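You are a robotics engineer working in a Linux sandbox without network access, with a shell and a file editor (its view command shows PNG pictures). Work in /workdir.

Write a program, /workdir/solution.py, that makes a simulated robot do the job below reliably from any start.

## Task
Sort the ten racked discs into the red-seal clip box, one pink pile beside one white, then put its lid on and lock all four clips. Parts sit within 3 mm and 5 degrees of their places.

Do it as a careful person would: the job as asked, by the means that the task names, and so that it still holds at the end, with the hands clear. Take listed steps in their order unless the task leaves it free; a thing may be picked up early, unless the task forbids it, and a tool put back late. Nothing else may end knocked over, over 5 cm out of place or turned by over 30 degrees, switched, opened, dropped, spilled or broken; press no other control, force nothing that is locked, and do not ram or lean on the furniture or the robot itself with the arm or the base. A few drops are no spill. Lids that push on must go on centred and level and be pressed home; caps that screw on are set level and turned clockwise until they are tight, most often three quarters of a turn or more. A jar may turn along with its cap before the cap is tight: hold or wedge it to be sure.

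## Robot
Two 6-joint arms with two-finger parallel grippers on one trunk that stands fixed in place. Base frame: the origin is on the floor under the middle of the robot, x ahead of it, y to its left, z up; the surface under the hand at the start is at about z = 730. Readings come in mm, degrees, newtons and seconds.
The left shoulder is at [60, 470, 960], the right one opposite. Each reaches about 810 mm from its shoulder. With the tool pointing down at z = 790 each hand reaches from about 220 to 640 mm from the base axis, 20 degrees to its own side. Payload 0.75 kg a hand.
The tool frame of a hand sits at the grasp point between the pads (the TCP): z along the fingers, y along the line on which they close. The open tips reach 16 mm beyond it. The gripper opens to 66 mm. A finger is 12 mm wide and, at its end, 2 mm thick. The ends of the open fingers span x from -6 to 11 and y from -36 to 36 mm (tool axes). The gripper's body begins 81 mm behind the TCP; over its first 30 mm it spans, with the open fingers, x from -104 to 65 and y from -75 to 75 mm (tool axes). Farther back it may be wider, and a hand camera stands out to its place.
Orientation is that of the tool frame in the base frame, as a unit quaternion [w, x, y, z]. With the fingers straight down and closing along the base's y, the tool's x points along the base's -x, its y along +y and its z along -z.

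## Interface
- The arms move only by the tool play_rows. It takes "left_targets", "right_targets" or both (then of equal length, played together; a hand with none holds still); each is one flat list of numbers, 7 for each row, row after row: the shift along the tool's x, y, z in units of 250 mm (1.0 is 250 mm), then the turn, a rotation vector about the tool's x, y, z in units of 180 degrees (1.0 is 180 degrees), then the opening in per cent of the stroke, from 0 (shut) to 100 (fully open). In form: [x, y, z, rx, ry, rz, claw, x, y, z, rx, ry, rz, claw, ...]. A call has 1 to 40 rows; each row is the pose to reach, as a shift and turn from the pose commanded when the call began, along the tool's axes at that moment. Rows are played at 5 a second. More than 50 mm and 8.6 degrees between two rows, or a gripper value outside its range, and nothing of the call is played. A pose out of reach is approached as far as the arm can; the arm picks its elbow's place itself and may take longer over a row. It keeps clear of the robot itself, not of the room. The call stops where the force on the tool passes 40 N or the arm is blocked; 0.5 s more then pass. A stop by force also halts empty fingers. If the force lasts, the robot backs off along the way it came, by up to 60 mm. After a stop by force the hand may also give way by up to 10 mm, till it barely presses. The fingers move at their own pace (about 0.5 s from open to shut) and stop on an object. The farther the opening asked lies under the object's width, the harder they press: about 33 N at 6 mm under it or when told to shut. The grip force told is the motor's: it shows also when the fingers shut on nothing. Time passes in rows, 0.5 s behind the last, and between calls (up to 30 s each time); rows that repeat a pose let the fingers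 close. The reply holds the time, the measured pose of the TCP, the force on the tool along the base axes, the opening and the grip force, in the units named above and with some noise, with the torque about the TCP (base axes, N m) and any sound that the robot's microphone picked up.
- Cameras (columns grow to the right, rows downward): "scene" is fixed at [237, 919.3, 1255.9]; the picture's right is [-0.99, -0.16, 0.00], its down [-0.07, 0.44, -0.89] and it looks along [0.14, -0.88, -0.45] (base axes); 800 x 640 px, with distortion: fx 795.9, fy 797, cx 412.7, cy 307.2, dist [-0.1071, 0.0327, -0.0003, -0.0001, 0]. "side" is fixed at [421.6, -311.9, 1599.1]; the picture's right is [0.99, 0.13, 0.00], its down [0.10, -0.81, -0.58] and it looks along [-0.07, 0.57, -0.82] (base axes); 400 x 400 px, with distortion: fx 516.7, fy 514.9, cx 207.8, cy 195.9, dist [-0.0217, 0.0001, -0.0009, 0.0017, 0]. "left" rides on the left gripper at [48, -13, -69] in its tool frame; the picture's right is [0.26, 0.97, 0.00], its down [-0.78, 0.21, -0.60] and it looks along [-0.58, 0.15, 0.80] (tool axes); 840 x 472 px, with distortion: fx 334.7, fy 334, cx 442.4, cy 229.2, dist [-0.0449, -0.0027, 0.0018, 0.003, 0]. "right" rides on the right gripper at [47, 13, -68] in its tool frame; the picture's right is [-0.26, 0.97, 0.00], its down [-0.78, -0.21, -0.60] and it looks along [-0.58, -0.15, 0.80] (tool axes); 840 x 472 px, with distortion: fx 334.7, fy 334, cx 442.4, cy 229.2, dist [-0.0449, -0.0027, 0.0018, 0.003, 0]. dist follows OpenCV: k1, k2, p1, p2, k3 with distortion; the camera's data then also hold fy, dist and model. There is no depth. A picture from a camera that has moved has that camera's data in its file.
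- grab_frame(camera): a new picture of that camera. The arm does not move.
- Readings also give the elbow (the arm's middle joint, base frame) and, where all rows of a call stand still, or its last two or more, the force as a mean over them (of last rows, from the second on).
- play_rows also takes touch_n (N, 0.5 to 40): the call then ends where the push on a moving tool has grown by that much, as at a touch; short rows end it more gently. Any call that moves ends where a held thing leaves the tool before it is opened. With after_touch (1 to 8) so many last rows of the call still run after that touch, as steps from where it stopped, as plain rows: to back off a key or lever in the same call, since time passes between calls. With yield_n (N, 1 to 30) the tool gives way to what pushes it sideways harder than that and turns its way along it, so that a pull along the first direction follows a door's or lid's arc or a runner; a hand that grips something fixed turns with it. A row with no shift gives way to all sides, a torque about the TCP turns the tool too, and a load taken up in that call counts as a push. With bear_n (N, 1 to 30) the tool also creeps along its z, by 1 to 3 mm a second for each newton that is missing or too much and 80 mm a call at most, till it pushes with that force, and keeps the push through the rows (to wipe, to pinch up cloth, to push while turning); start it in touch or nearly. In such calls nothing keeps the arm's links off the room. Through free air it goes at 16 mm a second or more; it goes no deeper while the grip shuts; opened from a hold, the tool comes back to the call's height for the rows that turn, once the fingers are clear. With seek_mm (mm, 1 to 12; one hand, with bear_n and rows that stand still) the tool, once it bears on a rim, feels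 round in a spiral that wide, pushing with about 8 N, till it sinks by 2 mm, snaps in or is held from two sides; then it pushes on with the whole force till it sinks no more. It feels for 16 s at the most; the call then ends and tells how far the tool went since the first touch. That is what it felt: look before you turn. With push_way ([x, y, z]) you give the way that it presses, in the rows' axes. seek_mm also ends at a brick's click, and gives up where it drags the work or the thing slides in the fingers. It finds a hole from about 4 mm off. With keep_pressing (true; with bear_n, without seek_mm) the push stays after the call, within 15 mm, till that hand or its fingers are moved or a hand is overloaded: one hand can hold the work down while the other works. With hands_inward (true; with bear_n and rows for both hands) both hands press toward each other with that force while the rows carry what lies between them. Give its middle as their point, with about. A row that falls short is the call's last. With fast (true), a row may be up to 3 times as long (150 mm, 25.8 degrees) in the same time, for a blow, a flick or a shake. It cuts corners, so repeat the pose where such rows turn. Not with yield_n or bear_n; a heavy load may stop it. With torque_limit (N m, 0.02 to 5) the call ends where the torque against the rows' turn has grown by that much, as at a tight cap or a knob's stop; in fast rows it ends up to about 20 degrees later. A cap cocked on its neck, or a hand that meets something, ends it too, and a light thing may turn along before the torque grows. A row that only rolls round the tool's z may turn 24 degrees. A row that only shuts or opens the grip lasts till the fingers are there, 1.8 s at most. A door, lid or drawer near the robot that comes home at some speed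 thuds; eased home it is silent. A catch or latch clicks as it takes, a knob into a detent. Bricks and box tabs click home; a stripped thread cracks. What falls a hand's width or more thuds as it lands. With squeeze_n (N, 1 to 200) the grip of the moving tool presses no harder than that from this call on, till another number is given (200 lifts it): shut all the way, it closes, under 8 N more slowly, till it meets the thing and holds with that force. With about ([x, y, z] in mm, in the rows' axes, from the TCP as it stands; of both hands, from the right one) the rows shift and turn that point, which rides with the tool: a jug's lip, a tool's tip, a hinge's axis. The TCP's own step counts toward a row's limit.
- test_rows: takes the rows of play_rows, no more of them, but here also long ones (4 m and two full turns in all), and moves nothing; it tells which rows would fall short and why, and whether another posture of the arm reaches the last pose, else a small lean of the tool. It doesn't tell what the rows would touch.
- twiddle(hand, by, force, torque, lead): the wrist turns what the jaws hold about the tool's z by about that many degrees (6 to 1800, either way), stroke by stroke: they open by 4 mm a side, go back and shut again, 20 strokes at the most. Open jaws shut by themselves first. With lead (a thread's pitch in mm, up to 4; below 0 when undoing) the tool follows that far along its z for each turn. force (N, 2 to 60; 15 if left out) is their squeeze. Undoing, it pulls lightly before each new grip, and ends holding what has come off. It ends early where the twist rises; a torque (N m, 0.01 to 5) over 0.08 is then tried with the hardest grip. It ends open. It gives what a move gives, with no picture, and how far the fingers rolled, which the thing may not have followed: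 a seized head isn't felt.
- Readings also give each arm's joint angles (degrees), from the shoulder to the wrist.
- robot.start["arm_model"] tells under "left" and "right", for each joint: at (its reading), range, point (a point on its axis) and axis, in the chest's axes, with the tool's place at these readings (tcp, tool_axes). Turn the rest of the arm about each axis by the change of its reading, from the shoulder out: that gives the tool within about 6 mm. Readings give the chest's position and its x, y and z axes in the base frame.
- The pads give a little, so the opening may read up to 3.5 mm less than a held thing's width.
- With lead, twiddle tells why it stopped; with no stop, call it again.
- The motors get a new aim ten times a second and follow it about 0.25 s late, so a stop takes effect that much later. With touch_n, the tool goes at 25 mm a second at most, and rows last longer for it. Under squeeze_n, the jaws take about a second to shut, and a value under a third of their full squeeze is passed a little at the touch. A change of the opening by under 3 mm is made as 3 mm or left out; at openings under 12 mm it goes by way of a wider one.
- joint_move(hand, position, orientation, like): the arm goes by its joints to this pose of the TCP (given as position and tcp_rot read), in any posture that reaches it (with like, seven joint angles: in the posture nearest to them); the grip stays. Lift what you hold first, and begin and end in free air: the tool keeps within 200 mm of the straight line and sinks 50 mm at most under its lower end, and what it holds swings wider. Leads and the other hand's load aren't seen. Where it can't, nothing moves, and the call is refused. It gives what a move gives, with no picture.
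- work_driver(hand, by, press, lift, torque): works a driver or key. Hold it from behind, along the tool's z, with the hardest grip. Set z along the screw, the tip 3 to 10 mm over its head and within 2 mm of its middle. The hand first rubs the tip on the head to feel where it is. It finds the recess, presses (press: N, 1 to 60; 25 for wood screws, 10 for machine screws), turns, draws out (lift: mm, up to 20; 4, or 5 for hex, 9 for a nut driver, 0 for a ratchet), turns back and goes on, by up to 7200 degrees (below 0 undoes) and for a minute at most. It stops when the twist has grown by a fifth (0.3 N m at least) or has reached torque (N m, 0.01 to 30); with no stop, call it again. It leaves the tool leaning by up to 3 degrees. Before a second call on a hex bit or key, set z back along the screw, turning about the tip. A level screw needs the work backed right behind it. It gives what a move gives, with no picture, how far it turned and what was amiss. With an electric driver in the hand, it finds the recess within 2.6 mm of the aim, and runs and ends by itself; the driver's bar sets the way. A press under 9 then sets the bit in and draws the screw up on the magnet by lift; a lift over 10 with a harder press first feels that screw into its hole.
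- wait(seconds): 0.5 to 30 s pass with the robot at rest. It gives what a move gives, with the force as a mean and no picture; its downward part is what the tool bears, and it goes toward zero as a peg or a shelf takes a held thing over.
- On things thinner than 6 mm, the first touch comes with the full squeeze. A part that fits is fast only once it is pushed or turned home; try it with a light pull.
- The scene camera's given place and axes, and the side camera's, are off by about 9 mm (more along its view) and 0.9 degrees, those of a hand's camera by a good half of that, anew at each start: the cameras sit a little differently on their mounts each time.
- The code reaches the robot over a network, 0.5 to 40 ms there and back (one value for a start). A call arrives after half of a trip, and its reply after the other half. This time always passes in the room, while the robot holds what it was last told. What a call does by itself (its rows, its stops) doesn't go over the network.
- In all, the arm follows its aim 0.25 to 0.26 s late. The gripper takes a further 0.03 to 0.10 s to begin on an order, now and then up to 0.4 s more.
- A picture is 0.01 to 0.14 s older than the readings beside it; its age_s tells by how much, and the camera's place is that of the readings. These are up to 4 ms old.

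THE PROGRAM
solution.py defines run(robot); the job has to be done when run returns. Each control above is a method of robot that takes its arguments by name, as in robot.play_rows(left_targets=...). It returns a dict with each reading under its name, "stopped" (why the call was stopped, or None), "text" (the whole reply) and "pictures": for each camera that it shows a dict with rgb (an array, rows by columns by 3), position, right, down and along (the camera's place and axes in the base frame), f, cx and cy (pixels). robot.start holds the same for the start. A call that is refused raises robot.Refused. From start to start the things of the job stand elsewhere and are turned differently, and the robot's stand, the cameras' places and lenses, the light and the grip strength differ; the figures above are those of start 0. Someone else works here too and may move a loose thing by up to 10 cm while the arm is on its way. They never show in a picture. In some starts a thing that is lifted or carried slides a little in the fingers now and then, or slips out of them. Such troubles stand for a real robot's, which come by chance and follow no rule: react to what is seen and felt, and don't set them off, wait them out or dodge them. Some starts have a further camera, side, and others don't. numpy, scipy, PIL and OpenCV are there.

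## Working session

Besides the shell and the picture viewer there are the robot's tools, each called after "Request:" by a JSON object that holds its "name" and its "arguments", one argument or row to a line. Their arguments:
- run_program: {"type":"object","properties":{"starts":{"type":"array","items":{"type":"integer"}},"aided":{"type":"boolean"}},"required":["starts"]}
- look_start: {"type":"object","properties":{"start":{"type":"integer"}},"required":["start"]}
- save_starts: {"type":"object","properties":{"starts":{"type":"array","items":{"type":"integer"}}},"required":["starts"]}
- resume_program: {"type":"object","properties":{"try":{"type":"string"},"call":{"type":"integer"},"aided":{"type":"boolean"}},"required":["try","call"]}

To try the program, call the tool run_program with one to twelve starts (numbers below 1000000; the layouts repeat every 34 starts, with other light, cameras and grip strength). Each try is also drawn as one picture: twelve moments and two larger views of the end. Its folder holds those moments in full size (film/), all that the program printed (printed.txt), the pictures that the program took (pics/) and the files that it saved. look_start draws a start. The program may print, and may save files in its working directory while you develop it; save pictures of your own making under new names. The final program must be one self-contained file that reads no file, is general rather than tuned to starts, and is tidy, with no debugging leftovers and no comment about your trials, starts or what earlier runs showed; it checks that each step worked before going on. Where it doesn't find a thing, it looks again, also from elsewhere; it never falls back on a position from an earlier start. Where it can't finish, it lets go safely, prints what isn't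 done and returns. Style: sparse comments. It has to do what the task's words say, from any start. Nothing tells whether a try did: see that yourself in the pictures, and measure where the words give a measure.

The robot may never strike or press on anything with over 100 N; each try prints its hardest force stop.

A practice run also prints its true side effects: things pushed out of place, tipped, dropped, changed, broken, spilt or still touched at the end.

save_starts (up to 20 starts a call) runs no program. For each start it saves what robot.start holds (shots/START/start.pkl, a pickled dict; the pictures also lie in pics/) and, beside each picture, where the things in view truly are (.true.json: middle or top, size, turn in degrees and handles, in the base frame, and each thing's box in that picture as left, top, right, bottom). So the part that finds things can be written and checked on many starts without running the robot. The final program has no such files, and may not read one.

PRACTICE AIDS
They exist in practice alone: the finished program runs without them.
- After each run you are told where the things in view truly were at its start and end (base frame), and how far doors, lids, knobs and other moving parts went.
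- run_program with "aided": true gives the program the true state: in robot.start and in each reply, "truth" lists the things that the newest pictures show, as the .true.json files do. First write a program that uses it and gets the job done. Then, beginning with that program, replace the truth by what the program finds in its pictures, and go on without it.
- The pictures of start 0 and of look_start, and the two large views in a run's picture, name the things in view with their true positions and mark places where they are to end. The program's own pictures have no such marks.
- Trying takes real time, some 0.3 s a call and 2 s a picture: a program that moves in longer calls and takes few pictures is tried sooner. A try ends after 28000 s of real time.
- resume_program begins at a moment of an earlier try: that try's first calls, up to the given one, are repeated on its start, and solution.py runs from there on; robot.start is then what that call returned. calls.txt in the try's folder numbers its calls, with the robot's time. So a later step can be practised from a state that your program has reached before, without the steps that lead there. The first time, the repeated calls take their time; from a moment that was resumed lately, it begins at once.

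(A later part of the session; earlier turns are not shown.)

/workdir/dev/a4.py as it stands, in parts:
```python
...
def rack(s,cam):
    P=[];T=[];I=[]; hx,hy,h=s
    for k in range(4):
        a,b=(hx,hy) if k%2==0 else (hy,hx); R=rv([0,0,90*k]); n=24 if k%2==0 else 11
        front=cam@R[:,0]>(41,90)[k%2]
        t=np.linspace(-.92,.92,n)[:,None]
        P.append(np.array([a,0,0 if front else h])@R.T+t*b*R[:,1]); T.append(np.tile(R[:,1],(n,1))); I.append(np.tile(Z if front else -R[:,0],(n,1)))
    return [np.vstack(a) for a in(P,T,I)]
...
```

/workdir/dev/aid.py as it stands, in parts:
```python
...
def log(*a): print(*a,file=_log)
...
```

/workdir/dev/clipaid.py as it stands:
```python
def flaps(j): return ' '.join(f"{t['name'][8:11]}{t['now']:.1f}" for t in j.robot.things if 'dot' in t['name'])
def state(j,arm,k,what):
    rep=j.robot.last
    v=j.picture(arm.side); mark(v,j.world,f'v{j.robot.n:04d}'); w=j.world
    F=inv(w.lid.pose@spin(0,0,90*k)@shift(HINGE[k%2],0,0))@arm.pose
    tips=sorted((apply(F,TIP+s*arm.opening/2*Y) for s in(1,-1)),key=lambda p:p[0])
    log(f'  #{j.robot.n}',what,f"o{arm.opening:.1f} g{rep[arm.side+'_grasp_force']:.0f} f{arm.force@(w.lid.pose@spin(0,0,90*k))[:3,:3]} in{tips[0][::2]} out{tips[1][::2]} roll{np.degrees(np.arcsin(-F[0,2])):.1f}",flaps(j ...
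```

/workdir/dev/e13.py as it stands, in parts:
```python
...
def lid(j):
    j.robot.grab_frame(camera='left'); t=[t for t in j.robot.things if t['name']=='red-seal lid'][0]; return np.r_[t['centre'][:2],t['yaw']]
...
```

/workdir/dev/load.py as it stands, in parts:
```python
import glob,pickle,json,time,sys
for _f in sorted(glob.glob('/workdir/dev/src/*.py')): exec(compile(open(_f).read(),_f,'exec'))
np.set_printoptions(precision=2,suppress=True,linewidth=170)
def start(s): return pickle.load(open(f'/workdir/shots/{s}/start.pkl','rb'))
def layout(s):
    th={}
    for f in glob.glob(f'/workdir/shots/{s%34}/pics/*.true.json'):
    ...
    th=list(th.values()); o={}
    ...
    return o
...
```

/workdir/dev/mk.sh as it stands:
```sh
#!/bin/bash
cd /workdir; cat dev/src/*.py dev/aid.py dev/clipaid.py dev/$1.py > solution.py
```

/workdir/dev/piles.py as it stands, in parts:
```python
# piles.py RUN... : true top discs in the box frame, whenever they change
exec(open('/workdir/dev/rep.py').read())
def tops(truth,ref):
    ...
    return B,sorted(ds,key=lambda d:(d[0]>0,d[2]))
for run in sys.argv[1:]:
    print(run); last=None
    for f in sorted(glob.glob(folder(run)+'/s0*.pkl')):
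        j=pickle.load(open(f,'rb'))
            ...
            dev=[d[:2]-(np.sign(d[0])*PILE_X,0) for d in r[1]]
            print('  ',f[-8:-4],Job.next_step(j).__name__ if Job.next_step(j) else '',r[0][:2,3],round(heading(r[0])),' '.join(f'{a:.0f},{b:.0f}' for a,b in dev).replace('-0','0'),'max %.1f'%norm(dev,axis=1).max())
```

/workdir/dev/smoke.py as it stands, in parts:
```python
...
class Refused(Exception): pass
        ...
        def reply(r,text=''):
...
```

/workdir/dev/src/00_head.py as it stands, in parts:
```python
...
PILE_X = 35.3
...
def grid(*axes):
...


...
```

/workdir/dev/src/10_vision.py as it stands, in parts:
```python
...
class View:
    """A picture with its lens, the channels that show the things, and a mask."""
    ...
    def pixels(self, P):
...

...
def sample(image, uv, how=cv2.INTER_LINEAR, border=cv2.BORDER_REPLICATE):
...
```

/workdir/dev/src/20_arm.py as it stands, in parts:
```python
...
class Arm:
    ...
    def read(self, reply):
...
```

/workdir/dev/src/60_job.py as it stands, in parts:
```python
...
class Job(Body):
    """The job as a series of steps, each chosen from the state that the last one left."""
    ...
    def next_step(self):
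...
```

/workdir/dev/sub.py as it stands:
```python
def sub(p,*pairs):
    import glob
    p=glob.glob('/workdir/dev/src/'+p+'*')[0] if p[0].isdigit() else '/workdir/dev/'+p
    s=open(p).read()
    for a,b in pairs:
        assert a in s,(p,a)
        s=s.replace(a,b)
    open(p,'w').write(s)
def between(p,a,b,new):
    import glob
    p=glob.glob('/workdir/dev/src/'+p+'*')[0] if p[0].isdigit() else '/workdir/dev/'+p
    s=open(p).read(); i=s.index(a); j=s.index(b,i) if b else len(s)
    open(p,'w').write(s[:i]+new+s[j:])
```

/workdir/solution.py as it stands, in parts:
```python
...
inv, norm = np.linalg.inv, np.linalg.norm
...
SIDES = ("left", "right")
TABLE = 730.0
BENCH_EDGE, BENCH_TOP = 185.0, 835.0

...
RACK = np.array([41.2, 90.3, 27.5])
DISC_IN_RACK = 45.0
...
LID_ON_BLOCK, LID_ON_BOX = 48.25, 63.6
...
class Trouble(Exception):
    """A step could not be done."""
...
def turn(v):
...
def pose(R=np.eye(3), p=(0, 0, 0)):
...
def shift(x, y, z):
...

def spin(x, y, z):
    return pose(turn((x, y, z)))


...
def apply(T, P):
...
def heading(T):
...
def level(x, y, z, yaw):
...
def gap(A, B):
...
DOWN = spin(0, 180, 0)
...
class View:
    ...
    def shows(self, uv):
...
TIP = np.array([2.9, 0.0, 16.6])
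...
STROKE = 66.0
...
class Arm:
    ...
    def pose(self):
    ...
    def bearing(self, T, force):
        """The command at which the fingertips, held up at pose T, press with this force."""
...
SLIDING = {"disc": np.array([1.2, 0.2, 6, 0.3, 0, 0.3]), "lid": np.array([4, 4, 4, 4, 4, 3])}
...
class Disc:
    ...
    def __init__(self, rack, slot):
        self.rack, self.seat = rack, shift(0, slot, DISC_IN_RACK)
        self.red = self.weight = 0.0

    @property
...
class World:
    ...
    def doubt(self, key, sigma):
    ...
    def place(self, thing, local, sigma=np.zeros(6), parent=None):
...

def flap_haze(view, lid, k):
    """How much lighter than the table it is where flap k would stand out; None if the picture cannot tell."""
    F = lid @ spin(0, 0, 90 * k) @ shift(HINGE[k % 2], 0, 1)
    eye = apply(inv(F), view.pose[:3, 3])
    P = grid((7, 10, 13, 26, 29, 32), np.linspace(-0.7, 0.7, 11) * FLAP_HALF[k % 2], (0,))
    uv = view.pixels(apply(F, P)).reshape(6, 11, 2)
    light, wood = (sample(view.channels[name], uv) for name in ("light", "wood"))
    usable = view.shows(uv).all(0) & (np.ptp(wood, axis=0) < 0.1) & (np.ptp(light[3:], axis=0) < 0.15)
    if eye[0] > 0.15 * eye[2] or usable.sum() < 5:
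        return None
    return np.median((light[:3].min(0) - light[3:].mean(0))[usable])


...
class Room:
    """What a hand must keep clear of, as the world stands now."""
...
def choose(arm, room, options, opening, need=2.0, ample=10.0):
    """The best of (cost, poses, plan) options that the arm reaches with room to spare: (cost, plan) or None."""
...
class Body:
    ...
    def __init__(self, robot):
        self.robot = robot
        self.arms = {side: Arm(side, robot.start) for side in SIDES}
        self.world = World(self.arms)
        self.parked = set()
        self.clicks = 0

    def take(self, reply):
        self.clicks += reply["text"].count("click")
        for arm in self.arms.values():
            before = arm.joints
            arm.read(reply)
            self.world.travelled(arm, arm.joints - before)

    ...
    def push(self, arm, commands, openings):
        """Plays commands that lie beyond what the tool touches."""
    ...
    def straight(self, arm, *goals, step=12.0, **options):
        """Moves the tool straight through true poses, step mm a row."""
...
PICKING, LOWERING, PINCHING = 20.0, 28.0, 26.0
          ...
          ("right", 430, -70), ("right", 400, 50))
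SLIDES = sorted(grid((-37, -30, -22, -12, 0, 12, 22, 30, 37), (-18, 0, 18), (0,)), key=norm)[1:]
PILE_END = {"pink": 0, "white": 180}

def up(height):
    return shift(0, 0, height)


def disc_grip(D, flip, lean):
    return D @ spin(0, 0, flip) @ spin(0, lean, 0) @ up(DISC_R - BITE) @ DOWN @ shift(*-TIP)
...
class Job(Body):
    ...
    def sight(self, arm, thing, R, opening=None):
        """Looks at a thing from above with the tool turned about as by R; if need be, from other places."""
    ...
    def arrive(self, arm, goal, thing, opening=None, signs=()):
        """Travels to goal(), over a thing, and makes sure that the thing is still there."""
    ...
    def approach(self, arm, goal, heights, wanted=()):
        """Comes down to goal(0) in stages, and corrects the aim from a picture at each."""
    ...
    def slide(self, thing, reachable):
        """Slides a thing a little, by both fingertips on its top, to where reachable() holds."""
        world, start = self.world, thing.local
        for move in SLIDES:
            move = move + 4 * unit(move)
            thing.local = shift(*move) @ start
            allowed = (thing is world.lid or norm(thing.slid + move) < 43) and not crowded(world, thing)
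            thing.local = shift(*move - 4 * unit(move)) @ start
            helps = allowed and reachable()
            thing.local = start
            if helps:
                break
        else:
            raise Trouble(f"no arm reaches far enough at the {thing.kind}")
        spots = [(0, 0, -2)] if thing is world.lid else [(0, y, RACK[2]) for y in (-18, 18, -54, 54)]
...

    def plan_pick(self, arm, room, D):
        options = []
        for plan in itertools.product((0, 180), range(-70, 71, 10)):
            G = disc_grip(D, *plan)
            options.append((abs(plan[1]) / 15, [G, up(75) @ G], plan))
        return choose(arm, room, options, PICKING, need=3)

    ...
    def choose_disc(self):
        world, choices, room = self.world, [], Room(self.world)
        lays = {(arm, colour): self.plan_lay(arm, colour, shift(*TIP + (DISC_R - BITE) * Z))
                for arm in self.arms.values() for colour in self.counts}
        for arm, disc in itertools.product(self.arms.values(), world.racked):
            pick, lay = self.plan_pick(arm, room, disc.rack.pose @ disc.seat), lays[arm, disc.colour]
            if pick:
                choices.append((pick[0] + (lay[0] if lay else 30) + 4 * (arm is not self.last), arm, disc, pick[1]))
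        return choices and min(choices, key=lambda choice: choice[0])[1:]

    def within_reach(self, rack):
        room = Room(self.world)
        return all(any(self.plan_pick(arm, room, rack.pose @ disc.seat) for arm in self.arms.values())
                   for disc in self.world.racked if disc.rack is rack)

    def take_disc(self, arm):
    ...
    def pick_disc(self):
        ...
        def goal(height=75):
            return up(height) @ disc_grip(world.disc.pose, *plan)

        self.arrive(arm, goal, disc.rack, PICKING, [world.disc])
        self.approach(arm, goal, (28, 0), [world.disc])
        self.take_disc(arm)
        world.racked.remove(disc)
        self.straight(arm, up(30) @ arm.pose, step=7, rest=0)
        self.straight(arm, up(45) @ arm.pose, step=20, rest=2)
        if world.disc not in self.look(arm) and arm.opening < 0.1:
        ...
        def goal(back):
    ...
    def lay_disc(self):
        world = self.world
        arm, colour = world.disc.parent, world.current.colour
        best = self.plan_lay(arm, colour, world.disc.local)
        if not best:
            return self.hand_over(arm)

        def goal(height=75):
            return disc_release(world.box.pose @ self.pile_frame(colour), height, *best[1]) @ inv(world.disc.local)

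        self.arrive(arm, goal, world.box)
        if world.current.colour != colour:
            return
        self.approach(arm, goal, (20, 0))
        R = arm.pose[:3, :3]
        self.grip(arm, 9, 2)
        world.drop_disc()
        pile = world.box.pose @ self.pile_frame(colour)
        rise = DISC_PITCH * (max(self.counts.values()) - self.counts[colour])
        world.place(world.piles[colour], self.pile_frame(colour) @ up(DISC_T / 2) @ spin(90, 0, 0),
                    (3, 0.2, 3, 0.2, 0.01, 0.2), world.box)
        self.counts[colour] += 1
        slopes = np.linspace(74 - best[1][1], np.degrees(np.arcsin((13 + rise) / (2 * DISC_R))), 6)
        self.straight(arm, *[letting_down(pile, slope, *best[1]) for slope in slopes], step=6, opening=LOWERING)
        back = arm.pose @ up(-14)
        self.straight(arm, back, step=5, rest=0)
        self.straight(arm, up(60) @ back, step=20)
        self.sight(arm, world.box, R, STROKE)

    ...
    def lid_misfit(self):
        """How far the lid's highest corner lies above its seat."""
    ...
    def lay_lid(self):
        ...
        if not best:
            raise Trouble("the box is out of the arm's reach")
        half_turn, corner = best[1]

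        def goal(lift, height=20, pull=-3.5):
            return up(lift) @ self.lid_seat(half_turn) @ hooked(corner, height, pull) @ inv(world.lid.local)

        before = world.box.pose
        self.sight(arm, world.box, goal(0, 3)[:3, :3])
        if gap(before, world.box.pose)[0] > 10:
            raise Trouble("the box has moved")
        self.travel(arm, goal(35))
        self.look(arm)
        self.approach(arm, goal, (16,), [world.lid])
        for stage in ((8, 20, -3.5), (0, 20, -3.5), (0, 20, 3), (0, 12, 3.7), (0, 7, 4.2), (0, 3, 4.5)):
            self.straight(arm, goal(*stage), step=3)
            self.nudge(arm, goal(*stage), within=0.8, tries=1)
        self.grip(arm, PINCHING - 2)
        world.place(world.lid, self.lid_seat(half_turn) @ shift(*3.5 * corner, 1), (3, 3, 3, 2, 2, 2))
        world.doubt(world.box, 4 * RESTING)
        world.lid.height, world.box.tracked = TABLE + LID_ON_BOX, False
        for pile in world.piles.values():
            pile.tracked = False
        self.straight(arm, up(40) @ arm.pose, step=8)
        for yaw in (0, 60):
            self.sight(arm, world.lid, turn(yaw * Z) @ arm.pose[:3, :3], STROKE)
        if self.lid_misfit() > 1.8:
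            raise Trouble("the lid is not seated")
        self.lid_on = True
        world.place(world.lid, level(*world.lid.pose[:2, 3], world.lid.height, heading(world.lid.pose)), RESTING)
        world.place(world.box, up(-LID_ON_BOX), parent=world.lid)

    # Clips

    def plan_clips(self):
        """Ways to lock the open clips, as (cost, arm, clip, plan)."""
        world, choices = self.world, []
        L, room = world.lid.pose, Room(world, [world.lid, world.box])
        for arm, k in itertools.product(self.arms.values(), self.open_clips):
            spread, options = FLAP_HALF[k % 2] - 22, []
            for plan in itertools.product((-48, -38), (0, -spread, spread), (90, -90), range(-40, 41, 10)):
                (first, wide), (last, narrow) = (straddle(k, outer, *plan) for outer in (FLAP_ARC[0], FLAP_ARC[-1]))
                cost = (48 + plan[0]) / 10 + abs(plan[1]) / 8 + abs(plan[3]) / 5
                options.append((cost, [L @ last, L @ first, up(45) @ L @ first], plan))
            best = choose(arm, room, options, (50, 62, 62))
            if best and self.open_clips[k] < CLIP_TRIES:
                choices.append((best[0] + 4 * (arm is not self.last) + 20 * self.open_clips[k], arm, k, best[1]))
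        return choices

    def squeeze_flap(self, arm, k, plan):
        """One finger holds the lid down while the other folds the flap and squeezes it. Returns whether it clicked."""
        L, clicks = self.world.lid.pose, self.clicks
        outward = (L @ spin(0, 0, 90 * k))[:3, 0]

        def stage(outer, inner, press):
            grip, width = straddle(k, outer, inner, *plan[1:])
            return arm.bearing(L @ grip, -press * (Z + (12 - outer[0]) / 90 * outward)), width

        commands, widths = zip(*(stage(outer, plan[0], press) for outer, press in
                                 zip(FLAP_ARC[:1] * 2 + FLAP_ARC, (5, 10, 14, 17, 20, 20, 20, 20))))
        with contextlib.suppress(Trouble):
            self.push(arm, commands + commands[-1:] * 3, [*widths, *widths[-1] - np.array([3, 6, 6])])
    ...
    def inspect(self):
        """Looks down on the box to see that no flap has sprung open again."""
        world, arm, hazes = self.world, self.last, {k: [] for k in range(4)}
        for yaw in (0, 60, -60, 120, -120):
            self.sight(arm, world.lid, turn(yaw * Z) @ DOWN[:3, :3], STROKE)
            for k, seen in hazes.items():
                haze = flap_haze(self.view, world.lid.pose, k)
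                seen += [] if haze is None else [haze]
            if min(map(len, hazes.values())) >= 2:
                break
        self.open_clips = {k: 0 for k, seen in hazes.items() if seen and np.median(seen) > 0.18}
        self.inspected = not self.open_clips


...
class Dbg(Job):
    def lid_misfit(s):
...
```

```bash
cd /workdir && ls runs | tail -20; ls runs/042_start0 | grep -v '\.pkl\|^v0' | head -20; cat dev/rep.py dev/lg.sh dev/smoke.py; dev/lg.sh 042_start0 '^==|TROUBLE|heard|misfit' 70 150
```

```text
036_start6
036_start7
037_start21
038_start21
039_start21
040_start21
041_start11
042_start0
042_start11
042_start19
042_start21
042_start26
042_start7
043_start26
044_start26
045_start7
046_start7
047_start0
048_start0
049_start0
calls.txt
film
film.png
log.txt
pics
printed.txt
solution.py
import os,tempfile
exec(open('/workdir/dev/load.py').read())
_d=os.getcwd(); os.chdir(tempfile.mkdtemp()); exec(open('/workdir/dev/aid.py').read()); os.chdir(_d); E=type('E',(Dbg,),{}); _register()
class Replay:
    def __init__(s,run,j): s.files=sorted((f for f in glob.glob(run+'/pics/*.png') if '/000_' not in f),key=lambda f:int(f.split('/')[-1].split('_')[0])); s.pic=j.pic; s.n=0; s.things=j.truth
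    def grab_frame(s,camera):
        f=s.files[s.pic]; s.pic+=1; assert camera in f,f
        p=json.load(open(f[:-3]+'json')); p['rgb']=cv2.imread(f)[:,:,::-1]; s.file=f
        return {'pictures':{camera:p}}
def folder(run): return glob.glob(f'/workdir/runs/{run}' if '_' in str(run) else f'/workdir/runs/{run:03d}_*')[0]
def at(run,n):
    run=folder(run); j=pickle.load(open(f'{run}/l{n:04d}.pkl','rb')); j.robot=Replay(run,j)
    side=j.robot.files[j.pic].split('_')[-1][:-4]
    return j,j.arms.get(side)
def step(run,n): return pickle.load(open(f'{folder(run)}/s{n:04d}.pkl','rb'))
def looks(run): return [int(f[-8:-4]) for f in sorted(glob.glob(f'{folder(run)}/l[0-9]*.pkl'))]
#!/bin/bash
# lg.sh RUN_start FROM_PATTERN [lines]
awk "/$2/{f=1} f" /workdir/runs/$1/log.txt | grep -v "mean force\|joints allow" | sed -E 's/ (r0|r1|!r0|!r1|P|W|!P|!W):[0-9]+\/[0-9]+//g; s/ t[0-9.]+ / /; s/corr\[[^]]*\]//; s/ E(box|lid)\[[^]]*\]//g; s/\.0([],)])/\1/g; s/  +/ /g; s/wall=.*//' | cut -c1-${4:-200} | head -${3:-24}
# smoke.py START... : runs solution.py against perfect kinematics with the vision stubbed out
import sys,os,tempfile,pickle,glob,json,numpy as np,time
L={}; exec(open('/workdir/dev/load.py').read(),L)
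src=open('/workdir/solution.py').read()
class Refused(Exception): pass
def trial(s,wall=None,quiet=False):
    os.chdir(tempfile.mkdtemp()); G={'__name__':'<run_path>'}; exec(compile(src,'solution.py','exec'),G); g=type('g',(),{k:staticmethod(v) if callable(v) and not isinstance(v,type) else v for k,v in G.items() if not k.startswith('__')})
    lay=L['layout'](s); st=L['start'](s)
    class Robot:
        def __init__(r):
            r.start=dict(st); r.start.setdefault('text',''); r.Refused=Refused; r.n=0; r.rows=0; r.job=None
            r.k={h:g.Arm(h,st) for h in g.SIDES}; r.T={h:a.forward(a.joints) for h,a in r.k.items()}; r.o={h:66. for h in g.SIDES}
        def reply(r,text=''):
            r.n+=1; o={'text':text,'stopped':None,'time_s':r.rows/5}
            for h,T in r.T.items():
                k=r.k[h]; q=k.inverse(T); assert (q>g.JOINT_LOW-12).all() and (q<g.JOINT_HIGH+8).all(),(h,q); T=k.forward(q+k.lags(q).mean(0))
                x,y,z,w=g.Rotation.from_matrix(T[:3,:3]).as_quat(); o.update({h+'_tcp_rot':[w,x,y,z],h+'_position':T[:3,3],h+'_gripper_width':r.o[h],h+'_wrist_force':[0,0,0]})
            return o
        def play_rows(r,left_targets=None,right_targets=None,**k):
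            text=''
            for h,v in(('left',left_targets),('right',right_targets)):
                if v is None: continue
                v=np.reshape(v,(-1,7)); assert 1<=len(v)<=40; r.rows+=len(v)+2.5; Ts=[r.T[h]]+[r.T[h]@g.twist(np.r_[x[:3]*250,x[3:6]*180]) for x in v]
                for a,b in zip(Ts,Ts[1:]): d,an=g.gap(a,b); assert d<50 and an<8.6,(d,an)
                j=r.job; r.T[h]=Ts[-1]; lo=0.3 if j.world.racked and not getattr(j,'skip',0) or j.world.current else 15
                r.o[h]=max(v[-1,6]*.66,lo)
                if j.lid_on and r.T[h][2,3]<815: text='heard: click'
            return r.reply(text)
        def joint_move(r,hand,position,orientation):
            w,x,y,z=orientation; r.T[hand]=g.pose(g.Rotation.from_quat([x,y,z,w]).as_matrix(),position); return r.reply()
        def wait(r,seconds): return r.reply()
        def grab_frame(r,camera):
            p=dict(st['pictures'][camera]); p['rgb']=p['rgb'][:40,:40]; r.n+=1; return {'pictures':{camera:p},'text':'','stopped':None}
    r=Robot(); init=g.Body.__init__
    def new_init(j,robot): init(j,robot); r.job=j
    g.Body.__init__=new_init
    def update(w,view,things=None):
        if w.lid.local is None:
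            w.place(w.box,lay['box']); w.place(w.lid,lay['lid'])
            for a,b in zip(w.racks,lay['racks']): w.place(a,b)
            for i,d in enumerate(w.racked): d.weight=1; d.red=.2*(i%5 in(0,2,3))
        ts=[t for t in w.things if t.local is not None and t.tracked]
        for t in ts: t.count=t.visible=99; t.share=1
        return ts
    g.World.update=update; G['fit_mount']=lambda shots,m:(m,1); g.World.find_wall=lambda w,v:(w.place(w.wall,g.shift(wall or L['WALL'][s%34],0,730)),setattr(w,'wall_score',9)); G['flap_haze']=lambda *a:0.
    if 'mark' in G: G['mark']=lambda *a:None
    t=time.time(); G['run'](r); j=r.job
    print(s,'calls',r.n,f't={r.rows/5:.0f} cpu={time.time()-t:.0f}',j.counts,j.lid_on,list(j.open_clips),[t.slid[:2].round() for t in j.world.loose if t.slid.any()],flush=True)
    return j
if __name__=='__main__':
    for a in sys.argv[1:]:
        a=[int(x) for x in a.split(':')]; trial(*a)
== #0 calibrate t=0 
 #4 grab_frame None ['taken']
== #8 calibrate t=8 
== #16 survey t=17 
 #19 l o66.0 box:136/136 lid:96/96
 #21 l o66.0 box:160/160 lid:160/160
 #23 l o66.0 box:137/137 lid:157/160
 #25 l o66.0 box:139/139 lid:147/151
 #28 r o66.0 box:78/91 lid:22/22
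 #30 r o66.0 box:118/121 lid:68/69
== #30 pick_disc t=44 
 #33 l o20.2 disc:33/33
 #37 l o20.2 disc:29/29
 #39 l o20.2 disc:22/23
 #45 l o0.2 disc:34/34 held[ 3.3 -0. 40.6 0. ]
== #45 lay_disc t=64 
 plan pink (np.float64(4.359723300735637), (0, 16, 0))
 #47 l o0.2 box:63/63 lid:37/37 disc:33/34 held[ 3.3 -0. 40.6 0.1] inbox[ 48.1 0.6 113.1] err[-0. -0.5 -0.9]
 #49 l o0.2 box:40/40 lid:20/20 disc:33/34 held[ 3.3 -0. 40.6 0.1] inbox[56.7 -0.7 58.3] err[-0.6 -0.8 -0.7]
 #53 l o0.2 box:33/33 disc:33/34 held[ 3.3 -0. 40.6 0.1] inbox[60.8 -0.5 37.3] err[ 0.6 -0.5 -0.7]
 #60 l o66.0 box:140/140 lid:122/122
 true piles [35.3 -1.2 3. ]
 est piles [array([36.6, -1.7])]
== #60 pick_disc t=86 
 #62 l o20.0 disc:32/32
 #66 l o20.0 disc:29/29
 #68 l o20.0 disc:22/22
 #72 l o0.2 disc:34/34 held[ 3.8 -0.1 40.4 -0. ]
== #72 lay_disc t=102 
 plan pink (np.float64(2.3487129709555643), (0, 24, 0))
 #74 l o0.2 box:60/63 lid:39/39 disc:33/34 held[ 3.8 -0.1 40.4 -0. ] inbox[ 43.2 1.1 112.1] err[-0. -0.9 0.1]
 #77 l o0.2 box:35/35 lid:27/27 disc:33/34 held[ 3.8 -0.1 40.4 0. ] inbox[52.4 -0.3 57.7] err[ 0.1 0.1 -0.3]
 #79 l o0.2 box:31/31 lid:19/20 disc:32/34 held[ 3.8 -0.1 40.3 -0. ] inbox[55.2 0. 37.6] err[-0.1 -0.9 -0.4]
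 #85 l o66.0 box:143/143 lid:99/99
 true piles [35.3 -1.2 3. ] [35.4 0.2 5. ]
 est piles [array([35.6, -0.4])]
== #85 pick_disc t=121 
 #87 l o20.4 disc:29/31
 #89 l o20.4 disc:31/31
 #91 l o20.4 disc:22/22
 #98 l o0.2 disc:34/34 held[ 3.4 -0.2 41.3 0.4]
== #98 lay_disc t=136 
 plan white (np.float64(2.211725285803523), (0, 24, 180))
 #100 l o0.2 box:79/79 disc:30/34 held[ 3.3 -0.2 41.3 0.4] inbox[-44.6 -0.8 110.6] err[ 0. -0.3 -0.4]
 #102 l o0.2 box:40/40 disc:30/34 held[ 3.2 -0.2 41.4 0.4] inbox[-52.7 0.1 54.7] err[ 0.4 0.4 -1.3]
 #106 l o0.2 box:31/31 disc:30/34 held[ 3.2 -0.2 41.5 0.4] inbox[-55.6 0.6 35.8] err[-0.4 0.1 -1.2]
 #115 l o66.0 box:146/146 lid:93/93
 true piles [-36.1 -0.9 3. ] [35.3 -1.2 3. ] [35.4 0.2 5. ]
 est piles [array([35.4, 0.1]), array([-36.2, -0.3])]
== #115 pick_disc t=158 
 #117 l o20.0 disc:31/33
 #120 l o20.0 disc:28/29
 #122 l o20.0 disc:22/22
 #129 l o0.2 disc:33/34 held[ 2.8 -0.1 39.5 0. ]
== #129 lay_disc t=175 
 plan white (np.float64(2.7658426180698252), (0, 24, 180))
 #131 l o0.2 box:80/80 disc:30/34 held[ 2.8 -0.2 39.6 0. ] inbox[-43.6 -0.4 112.3] err[ 0.3 0.9 -0.7]
 #133 l o0.2 box:40/40 disc:33/34 held[ 2.8 -0.2 39.7 0. ] inbox[-51.6 -0. 56.8] err[ 0.1 0.3 -0.2]
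 #136 l o0.2 box:30/30 disc:28/34 held[ 2.8 -0.2 39.7 0.1] inbox[-55.9 -0. 37.1] err[-0. 0.1 -0.9]
 #143 l o66.0 box:145/145 lid:96/96
 true piles [-35.4 -0.2 3. ] [-35.3 1.2 5. ] [36.1 -0.6 3. ] [36.1 0.9 5. ]
 est piles [array([35.4, 0.2]), array([-36. , 0.7])]
== #143 pick_disc t=195 
 #145 l o20.4 disc:30/30
 #148 l o20.4 disc:29/29
 #151 l o20.4 disc:20/20
 #158 l o0.2 disc:34/34 held[ 2.8 -0.1 40. 0.2]
== #158 lay_disc t=212 
 plan white (np.float64(2.1138577858141745), (0, 24, 180))
 #160 l o0.2 box:86/86 disc:30/34 held[ 2.7 -0.1 40.1 0.2] inbox[-44. 0.4 113.9] err[-0.9 -0.4 -1.1]
```

View /workdir/start0/pics/000_scene.png

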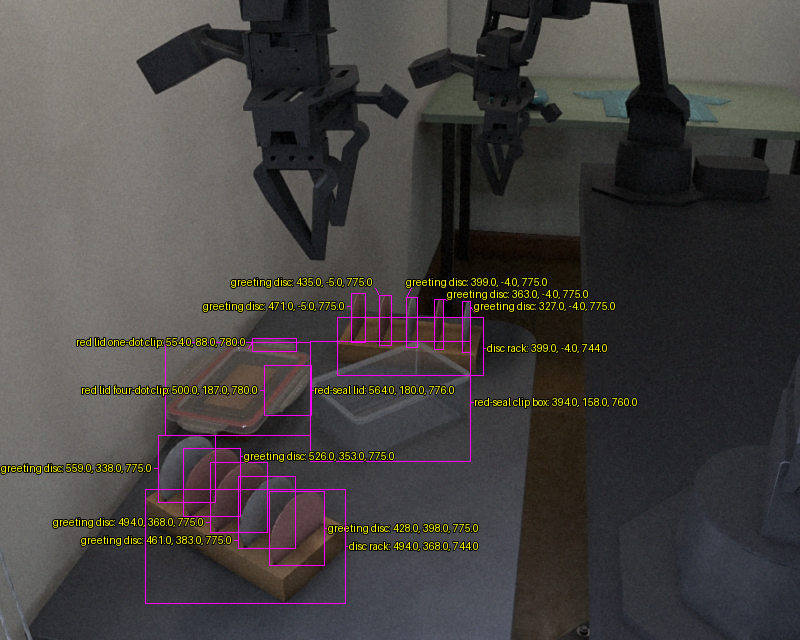

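```bash
cd /workdir && grep -h "misfit\|snap" runs/042_*/log.txt runs/03[0-9]_*/log.txt | cut -c1-62 | sed 's/play_rows None//' | awk '{printf "%s | ", $0} NR%3==0{print ""}' | tr -s ' ' | head -24; cat dev/load.py | cut -c1-260; cat > /tmp/edge.py <<'E'
exec(open('/workdir/dev/load.py').read())
for s in (0,5,11,21,26,30):
    st=start(s); v=View('scene',st['pictures']['scene']); v.pose=v.given
    xs=np.arange(150,330,2.); P=grid(xs,np.arange(100,400,10.),(730,)); uv=v.pixels(P)
    w=sample(v.channels['wood'],uv).reshape(len(xs),-1).mean(1); d=w[4:]-w[:-4]
    print(s,xs[2+d.argmin()],end='; ')
E
python3 /tmp/edge.py
```

```text
 #350 ['heard: snap'] | misfit 0.3 [-3.6 4.1 63.7 0.1 -0.2 0.6] [([389.0, 159.0, | #367 ['heard: snap'] | 
 misfit 0.0 [-3.5 3.5 62.9 0.7 -0.3 -0.3] [([309.0, 47.0, 7 | misfit 3.2 [-3.8 1.9 65. 2. 0. 0.8] [([339.0, 202.0, | misfit 3.4 [-0.5 5.7 66.2 0.2 -0.4 2.9] [([334.0, 200.0, | 
 misfit 1.5 [ 0.4 2. 64.5 -0. -0.3 1.3] [([331.0, 201.0, | #533 ['heard: snap, click, click'] | #432 ['heard: snap'] | 
 misfit -0.3 [ 3.7 4.4 62.9 -0.5 0.2 1.1] [([282.0, 134.0, | misfit 3.4 [ 5. 4.1 65.1 -0.2 1.3 0.5] [([315.0, 44.0, 7 | misfit 0.7 [ 3.9 -4.5 64. -0. -0.2 -0.1] [([313.0, 52.0, 7 | 
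 #132 ['heard: snap'] | #64 ['heard: snap'] | misfit 0.4 [-3.6 3.6 63.4 0. -0.5 -1.5] [([313.0, 45.0, 7 | 
 misfit 0.2 [ 3.8 6.5 63.1 -0.3 0.5 -0.3] [([290.0, 65.0, 7 | #84 ['heard: snap'] | #69 ['heard: snap'] | 
 misfit 0.5 [ 2.3 3.7 63.5 0.1 0.5 1. ] [([326.0, 113.0, | misfit 0.7 [-3.1 4.1 63.7 0.3 0.3 2.5] [([310.0, 190.0, | #87 ['heard: snap'] | 
 misfit -0.1 [ 4.4 4.9 63.1 -0.4 -0. 0.8] [([282.0, 133.0, | #78 ['heard: snap'] | import glob,pickle,json,time,sys
for _f in sorted(glob.glob('/workdir/dev/src/*.py')): exec(compile(open(_f).read(),_f,'exec'))
np.set_printoptions(precision=2,suppress=True,linewidth=170)
def start(s): return pickle.load(open(f'/workdir/shots/{s}/start.pkl','rb'))
def layout(s):
    th={}
    for f in glob.glob(f'/workdir/shots/{s%34}/pics/*.true.json'):
        for t in json.load(open(f))['things']: th[(t['name'],tuple(t['centre']))]=t
    th=list(th.values()); o={}
    for k,n,z in(('box','red-seal clip box',TABLE),('lid','red-seal lid',TABLE+LID_ON_BLOCK)):
        t=[t for t in th if t['name']==n][0]; o[k]=level(*t['centre'][:2],z,t['yaw'])
    ds=[t for t in th if t['name']=='greeting disc']; ds.sort(key=lambda t:-t['centre'][1])
    o['racks']=[level(*np.mean([t['centre'][:2] for t in g],0),TABLE,g[0]['yaw']) for g in(ds[:5],ds[5:])]
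    return o
WALL=[635,635,685,685,585,585,585,535,585,585,635,635,635,585,585,585,585,585,685,585,585,585,585,585,585,585,585,685,635,735,635,585,585,585]
def perr(T,U): return np.r_[T[:2,3]-U[:2,3],(heading(T)-heading(U)+90)%180-90]
0 224.0; 5 324.0; 11 232.0; 21 186.0; 26 174.0; 30 212.0; 
```

```bash
cd /workdir && cat > /tmp/p1.py <<'E'
exec(open('/workdir/dev/sub.py').read())
sub('50',
 ('        self.clicks = 0\n','        self.clicks = self.snaps = 0\n'),
 ('        self.clicks += reply["text"].count("click")\n','        self.clicks += reply["text"].count("click")\n        self.snaps += reply["text"].count("snap")\n'))
sub('30',
 ('''        self.rack, self.seat = rack, shift(0, slot, DISC_IN_RACK)
        self.red = self.weight = 0.0
''','''        self.rack, self.slot, self.seat = rack, slot, shift(0, slot, DISC_IN_RACK)
        self.red = self.weight = 0.0

    def drawn(self, height):
        """Its pose when drawn this far out of the slot, rolled toward the rack's middle so that it cannot jam."""
        roll = np.sign(self.slot) * min(0.7 + 0.4 * height, 9)
        return self.rack.pose @ shift(0, self.slot, RACK[2]) @ spin(roll, 0, 0) @ up(DISC_IN_RACK - RACK[2] + height)
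'''),
 ('def flap_haze(view, lid, k):','def flap_haze(view, lid, k, wall):'),
 ('''    uv = view.pixels(apply(F, P)).reshape(6, 11, 2)
''','''    rays = apply(F, P) - view.pose[:3, 3]
    behind = (view.pose[0, 3] + rays[:, 0] / rays[:, 2] * (TABLE - view.pose[2, 3])).reshape(6, 11)
    uv = view.pixels(apply(F, P)).reshape(6, 11, 2)
'''),
 ('''    usable = view.shows(uv).all(0) & (np.ptp(wood, axis=0) < 0.1) & (np.ptp(light[3:], axis=0) < 0.15)
''','''    usable = (view.shows(uv) & (behind > TABLE_EDGE) & (behind < wall[0, 3] - 15)).all(0)
    usable &= (np.ptp(wood, axis=0) < 0.1) & (np.ptp(light[3:], axis=0) < 0.15)
'''))
sub('00',('TABLE = 730.0\n','TABLE, TABLE_EDGE = 730.0, 250.0\n'),
 ('''def spin(x, y, z):''','''def up(height):
    return shift(0, 0, height)


def spin(x, y, z):'''))
sub('60',
 ('''def up(height):
    return shift(0, 0, height)


''',''),
 ('(-37, -30, -22, -12, 0, 12, 22, 30, 37)','(-37, -30, -22, -12, -5, 0, 5, 12, 22, 30, 37)'),
 ('norm(thing.slid + move) < 43','norm(thing.slid + move) < 45'),
 ('''    def plan_pick(self, arm, room, D):
        options = []
        for plan in itertools.product((0, 180), range(-70, 71, 10)):
            G = disc_grip(D, *plan)
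            options.append((abs(plan[1]) / 15, [G, up(75) @ G], plan))
''','''    def plan_pick(self, arm, room, disc):
        options, seated, drawn = [], disc.drawn(0), up(45) @ disc.drawn(30)
        for plan in itertools.product((0, 180), range(-70, 71, 10)):
            G = disc_grip(seated, *plan)
            options.append((abs(plan[1]) / 15, [G, up(75) @ G, disc_grip(drawn, *plan)], plan))
'''),
 ('self.plan_pick(arm, room, disc.rack.pose @ disc.seat)','self.plan_pick(arm, room, disc)'),
 ('self.plan_pick(arm, room, rack.pose @ disc.seat)','self.plan_pick(arm, room, disc)'),
 ('''            return up(height) @ disc_grip(world.disc.pose, *plan)

        self.arrive(arm, goal, disc.rack, PICKING, [world.disc])
        self.approach(arm, goal, (28, 0), [world.disc])
        self.take_disc(arm)
        world.racked.remove(disc)
        self.straight(arm, up(30) @ arm.pose, step=7, rest=0)
''','''            tip = apply(disc_grip(world.disc.pose, *plan), TIP) + height * Z
            return pose(disc_grip(disc.drawn(0), *plan)[:3, :3], tip) @ shift(*-TIP)

        self.arrive(arm, goal, disc.rack, PICKING, [world.disc])
        self.approach(arm, goal, (28, 0), [world.disc, disc.rack])
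        self.take_disc(arm)
        world.racked.remove(disc)
        hold = inv(disc.drawn(0)) @ arm.pose
        self.straight(arm, *[disc.drawn(height) @ hold for height in (5, 10, 15, 21, 30)], step=10, rest=0)
'''),
 ('self.approach(arm, goal, (20, 0))','self.approach(arm, goal, (20, 0), [world.box, *world.piles.values()])'),
 ('''        self.sight(arm, world.box, goal(0, 3)[:3, :3])
        if gap(before''','''        for yaw in (0, 40, -40, 80):
            seen = self.sight(arm, world.box, turn(yaw * Z) @ goal(0, 3)[:3, :3])
            if world.lid in seen and world.lid.share > 0.85:
                break
            world.doubt(world.lid, 0.5 * SLIDING["lid"])
        if gap(before'''),
 ('''        self.approach(arm, goal, (16,), [world.lid])
''','''        self.approach(arm, goal, (16,), [world.lid])
        self.snaps = 0
'''),
 ('''        self.straight(arm, up(40) @ arm.pose, step=8)
        for yaw in (0, 60):
            self.sight(arm, world.lid, turn(yaw * Z) @ arm.pose[:3, :3], STROKE)
        if self.lid_misfit() > 1.8:
            raise Trouble("the lid is not seated")
        self.lid_on = True
''','''        self.straight(arm, up(40) @ arm.pose, step=8)
        if not self.lid_seated(arm) and not (self.lid_misfit() < 5 and self.rub_lid(arm)):
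            raise Trouble("the lid is not seated")
        self.lid_on = True
'''),
 ('''        world.place(world.box, up(-LID_ON_BOX), parent=world.lid)
''','''        world.place(world.box, up(-LID_ON_BOX), parent=world.lid)

    def lid_seated(self, arm):
        """The lid snaps as it drops over the rim, and then lies low and level."""
        for yaw in (0, 60):
            self.sight(arm, self.world.lid, turn(yaw * Z) @ arm.pose[:3, :3], STROKE)
        return self.lid_misfit() < (2.2 if self.snaps else 0.5)

    def rub_lid(self, arm):
        """Circles a lid that rests on the rim under both fingertips. Returns whether that has seated it."""
        world = self.world
        grips = [level(0, 0, -1, yaw) @ DOWN @ shift(*-TIP) for yaw in (90, -90)]

        def middle():
            off = (heading(world.box.pose) - heading(world.lid.pose) + 90) % 180 - 90
            return level(*world.lid.pose[:2, 3], TABLE + LID_ON_BOX, heading(world.lid.pose)), np.clip(off, -4, 4)

        options = [(0, [middle()[0] @ G, up(45) @ middle()[0] @ G], G) for G in grips]
        best = choose(arm, Room(world, [world.lid, world.box]), options, 60)
        if not best:
            return False
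        self.arrive(arm, lambda: up(45) @ middle()[0] @ best[1], world.lid, 60)
        (L, off), angles = middle(), np.radians(np.arange(0, 720, 20))
        self.straight(arm, up(2) @ L @ best[1], step=6)
        circles = [level(4 * np.cos(a), 4 * np.sin(a), 0, off + 3 * np.sin(2.5 * a)) for a in angles]
        for part in ([np.eye(4)] * 3, circles[:18], circles[18:] + [np.eye(4)] * 2):
            self.push(arm, [arm.bearing(L @ T @ best[1], -4 * Z) for T in part], [60] * len(part))
        self.straight(arm, up(45) @ arm.pose, step=9)
        world.doubt(world.lid, (3, 3, 2, 1, 1, 2))
        return self.lid_seated(arm)
'''),
 ('flap_haze(self.view, world.lid.pose, k)','flap_haze(self.view, world.lid.pose, k, world.wall.pose)'),
)
sub('smoke.py',("if j.lid_on and r.T[h][2,3]<815: text='heard: click'","if r.T[h][2,3]<815: text='heard: click' if j.lid_on else 'heard: snap'"))
E
python3 /tmp/p1.py && cat dev/src/*.py > solution.py && timeout 560 python3 dev/smoke.py 0 11 19
```

```text
Trying again: the lid is not seated
Trying again: the lid is not seated
Trying again: the lid is not seated
Trying again: the lid is not seated
Trying again: the lid is not seated
Trying again: the lid is not seated
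Trying again: the lid is not seated
Not done: the lid is not on the box.
Not done: 4 of the clips are not locked.
0 calls 595 t=785 cpu=7 {'pink': 6, 'white': 4} False [0, 1, 2, 3] []
Trying again: the lid is not seated
Trying again: the lid is not seated
Trying again: the lid is not seated
Trying again: the lid is not seated
Trying again: the lid is not seated
Trying again: the lid is not seated
Trying again: the lid is not seated
Not done: the lid is not on the box.
Not done: 4 of the clips are not locked.
11 calls 592 t=791 cpu=7 {'pink': 6, 'white': 4} False [0, 1, 2, 3] [array([-34.,   0.])]
Trying again: the lid is not seated
Trying again: the lid is not seated
Trying again: the lid is not seated
Trying again: the lid is not seated
Trying again: the lid is not seated
Trying again: the lid is not seated
Trying again: the lid is not seated
Not done: the lid is not on the box.
Not done: 4 of the clips are not locked.
19 calls 604 t=796 cpu=7 {'pink': 6, 'white': 4} False [0, 1, 2, 3] [array([9., 0.])]
```

```bash
cd /workdir && sed -i "s/if r.T\[h\]\[2,3\]<815: text='heard: click' if j.lid_on else 'heard: snap'/if r.T[h][2,3]<(815 if j.lid_on else 830): text='heard: click' if j.lid_on else 'heard: snap'/" dev/smoke.py && timeout 560 python3 dev/smoke.py 0 11 && cat dev/e17.py dev/jolt.py | cut -c1-220
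```

```text
0 calls 361 t=443 cpu=5 {'pink': 6, 'white': 4} True [] []
11 calls 372 t=460 cpu=5 {'pink': 6, 'white': 4} True [] [array([-34.,   0.])]
class E(Dbg):
    def take(s,reply): s.robot.last=reply; super().take(reply)
    def st(j,arm,k,what):
        rep=j.robot.last; j.robot.grab_frame(camera=arm.side); w=j.world; T=j.robot.things
        if what=='touch': j.L0=w.lid.pose@spin(0,0,90*k)
        F=inv(j.L0@shift(HINGE[k%2],0,0))@arm.pose; R=j.L0[:3,:3]
        tips=sorted((apply(F,TIP+s*arm.opening/2*Y) for s in(1,-1)),key=lambda p:p[0])
        b=np.mean([t['centre'] for t in T if t['name'].startswith('red-seal')],0)@R
        ds=np.array(sorted((t['centre'] for t in T if t['name']=='greeting disc'),key=lambda c:c[2]))@R
        if what=='touch': j.b0,j.d0,j.nd=b,ds.mean(0) if len(ds) else 0,len(ds)
        d=(ds.mean(0)-j.d0-(b-j.b0))[0] if len(ds)==j.nd>0 else np.nan
        fl=[t['now'] for t in T if 'dot' in t['name'] and norm(np.array(t['pivot'])-apply(j.L0,(HINGE[k%2],0,0)))<25]
        log(f"J {what} o{arm.opening:.1f} g{rep[arm.side+'_grasp_force']:.0f} in{tips[0][0]:.1f},{tips[0][2]:.1f} out{tips[1][0]:.1f},{tips[1][2]:.1f} box{(b-j.b0)[0]:.1f} slip{d:.1f} top{(ds[-1]-ds.mean(0))[:2] if len(d
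def resumed(robot):
    run,n=min(STATES,key=lambda k:norm(np.r_[robot.start['time_s']-STATES[k]]))
    j=revive(robot,f'/workdir/runs/{run}/s{n:04d}.pkl'); j.__class__=E; j.nt=0; return j
STATES={('042_start7',437):573,('042_start0',355):459,('042_start21',373):489}
def clips(j,n=4):
    def go():
        for _ in range(n):
            if j.open_clips:
                try: j.lock_clip()
                except Trouble as e: log('J TROUBLE',e)
    guarded(go)
def squeeze_flap(self, arm, k, plan):
        L, clicks = self.world.lid.pose, self.clicks
        outward = (L @ spin(0, 0, 90 * k))[:3, 0]; log('J',arm.side,k,plan); self.st(arm,k,'touch')
        def stage(outer, inner, press):
            grip, width = straddle(k, outer, inner, *plan[1:])
            return arm.bearing(L @ grip, -press * (Z + (12 - outer[0]) / 90 * outward)), width
        commands, widths = zip(*(stage(outer, plan[0], press) for outer, press in
                                 zip(FLAP_ARC[:1] * 2 + FLAP_ARC, (5, 10, 14, 17, 20, 20, 20, 20))))
        commands=commands + commands[-1:] * 2; widths=[*widths, *widths[-1] - np.array([3, 6])]
        for a,b in ((0,10),):
            if self.clicks == clicks: self.push(arm,commands[a:b],widths[a:b]); self.st(arm,k,f'r{b}')
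        for depth, press in ((20, 22), (21.5, 24), (22.5, 25)):
                if self.clicks == clicks:
                    inner = 2 - np.sqrt(max(arm.opening, 32) ** 2 - (depth - 2) ** 2)
                    command = stage((2, -depth), inner, press)[0]
                    self.push(arm, [(arm.command + command) / 2] + [command] * 2, [arm.opening - 6.5] * 3); self.st(arm,k,f'fin')
        self.push(arm, list(np.linspace(arm.command, arm.bearing(arm.pose, 2*Z), 9)[1:]), [arm.asked] * 8); self.st(arm,k,'open')
        self.straight(arm, arm.pose @ up(-45), step=9); self.st(arm,k,'up')
        return self.clicks > clicks
E.squeeze_flap=squeeze_flap
def run(robot): clips(resumed(robot))
class E(Dbg):
    def take(s,reply): s.robot.last=reply; super().take(reply)
    def st(j,arm,k,what):
        rep=j.robot.last; j.robot.grab_frame(camera=arm.side); w=j.world; T=j.robot.things
        if what=='touch': j.L0=w.lid.pose@spin(0,0,90*k)
        F=inv(j.L0@shift(HINGE[k%2],0,0))@arm.pose; R=j.L0[:3,:3]
        tips=sorted((apply(F,TIP+s*arm.opening/2*Y) for s in(1,-1)),key=lambda p:p[0])
        b=np.mean([t['centre'] for t in T if t['name'].startswith('red-seal')],0)@R
        ds=np.array(sorted((t['centre'] for t in T if t['name']=='greeting disc'),key=lambda c:c[2]))@R
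        if what=='touch': j.b0,j.d0,j.nd=b,ds.mean(0) if len(ds) else 0,len(ds)
        d=(ds.mean(0)-j.d0-(b-j.b0))[0] if len(ds)==j.nd>0 else np.nan
        fl=[t['now'] for t in T if 'dot' in t['name'] and norm(np.array(t['pivot'])-apply(j.L0,(HINGE[k%2],0,0)))<25]
        log(f"J {what} o{arm.opening:.1f} g{rep[arm.side+'_grasp_force']:.0f} in{tips[0][0]:.1f},{tips[0][2]:.1f} out{tips[1][0]:.1f},{tips[1][2]:.1f} box{(b-j.b0)[0]:.1f} slip{d:.1f} top{(ds[-1]-ds.mean(0))[:2] if len(d
def resumed(robot):
    run,n=min(STATES,key=lambda k:norm(np.r_[robot.start['time_s']-STATES[k]]))
    j=revive(robot,f'/workdir/runs/{run}/s{n:04d}.pkl'); j.__class__=E; j.nt=0; return j
STATES={('042_start7',437):573,('042_start0',355):459,('042_start21',373):489}
def clips(j,n=4):
    def go():
        for _ in range(n):
            if j.open_clips:
                try: j.lock_clip()
                except Trouble as e: log('J TROUBLE',e)
    guarded(go)
```

```bash
cd /workdir && dev/mk.sh full && cat > dev/sumr.py <<'E'
# sumr.py RUN : one short block per start
exec(open('/workdir/dev/rep.py').read())
exec(open('/workdir/dev/piles.py').read().split('for run in')[0].split('\n',2)[2])
for d in sorted(glob.glob(f'/workdir/runs/{int(sys.argv[1]):03d}_*')):
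    if sys.argv[2:] and d.split('start')[-1] not in sys.argv[2:]: continue
    L=open(d+'/log.txt').read().split('\n'); steps=[l for l in L if l.startswith('==')]
    print(d.split('/')[-1],'steps',len(steps),' '.join(steps[-1].split()[1:4]),'misfit',[l.split()[1] for l in L if 'misfit' in l][::1],'heard',re.findall(r"heard: ([a-z, ]+)",' '.join(L)))
    n=''
    for l in L:
        if l.startswith('=='): n=' '.join(l.split()[1:3])
        if 'TROUBLE' in l or 'Error' in l: print('    ',n,l[:110])
    o=[]; last=None
    for f in sorted(glob.glob(d+'/s0*.pkl')):
        j=pickle.load(open(f,'rb'))
        if j.world.racked or j.world.current or j.world.box.local is None: continue
        r=tops(j.truth,j.world.box.pose)
        if r and len(r[1])>=8:
            dev=[p[:2]-(np.sign(p[0])*PILE_X,0) for p in r[1]]; mv='' if last is None else '(%.0fmm %.0fd)'%gap(last,r[0]); last=r[0]
            o.append(f'{Job.next_step(j).__name__[:6] if Job.next_step(j) else ""}{mv}:{norm(dev,axis=1).max():.1f}')
            if len(o)==1: first=dev
    if o: print('    ',' '.join(o)); [print('      ',' '.join(f'{a:.0f},{b:.0f}' for a,b in x).replace('-0','0')) for x in (first,dev)]
E
```

```text
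(no output)
```

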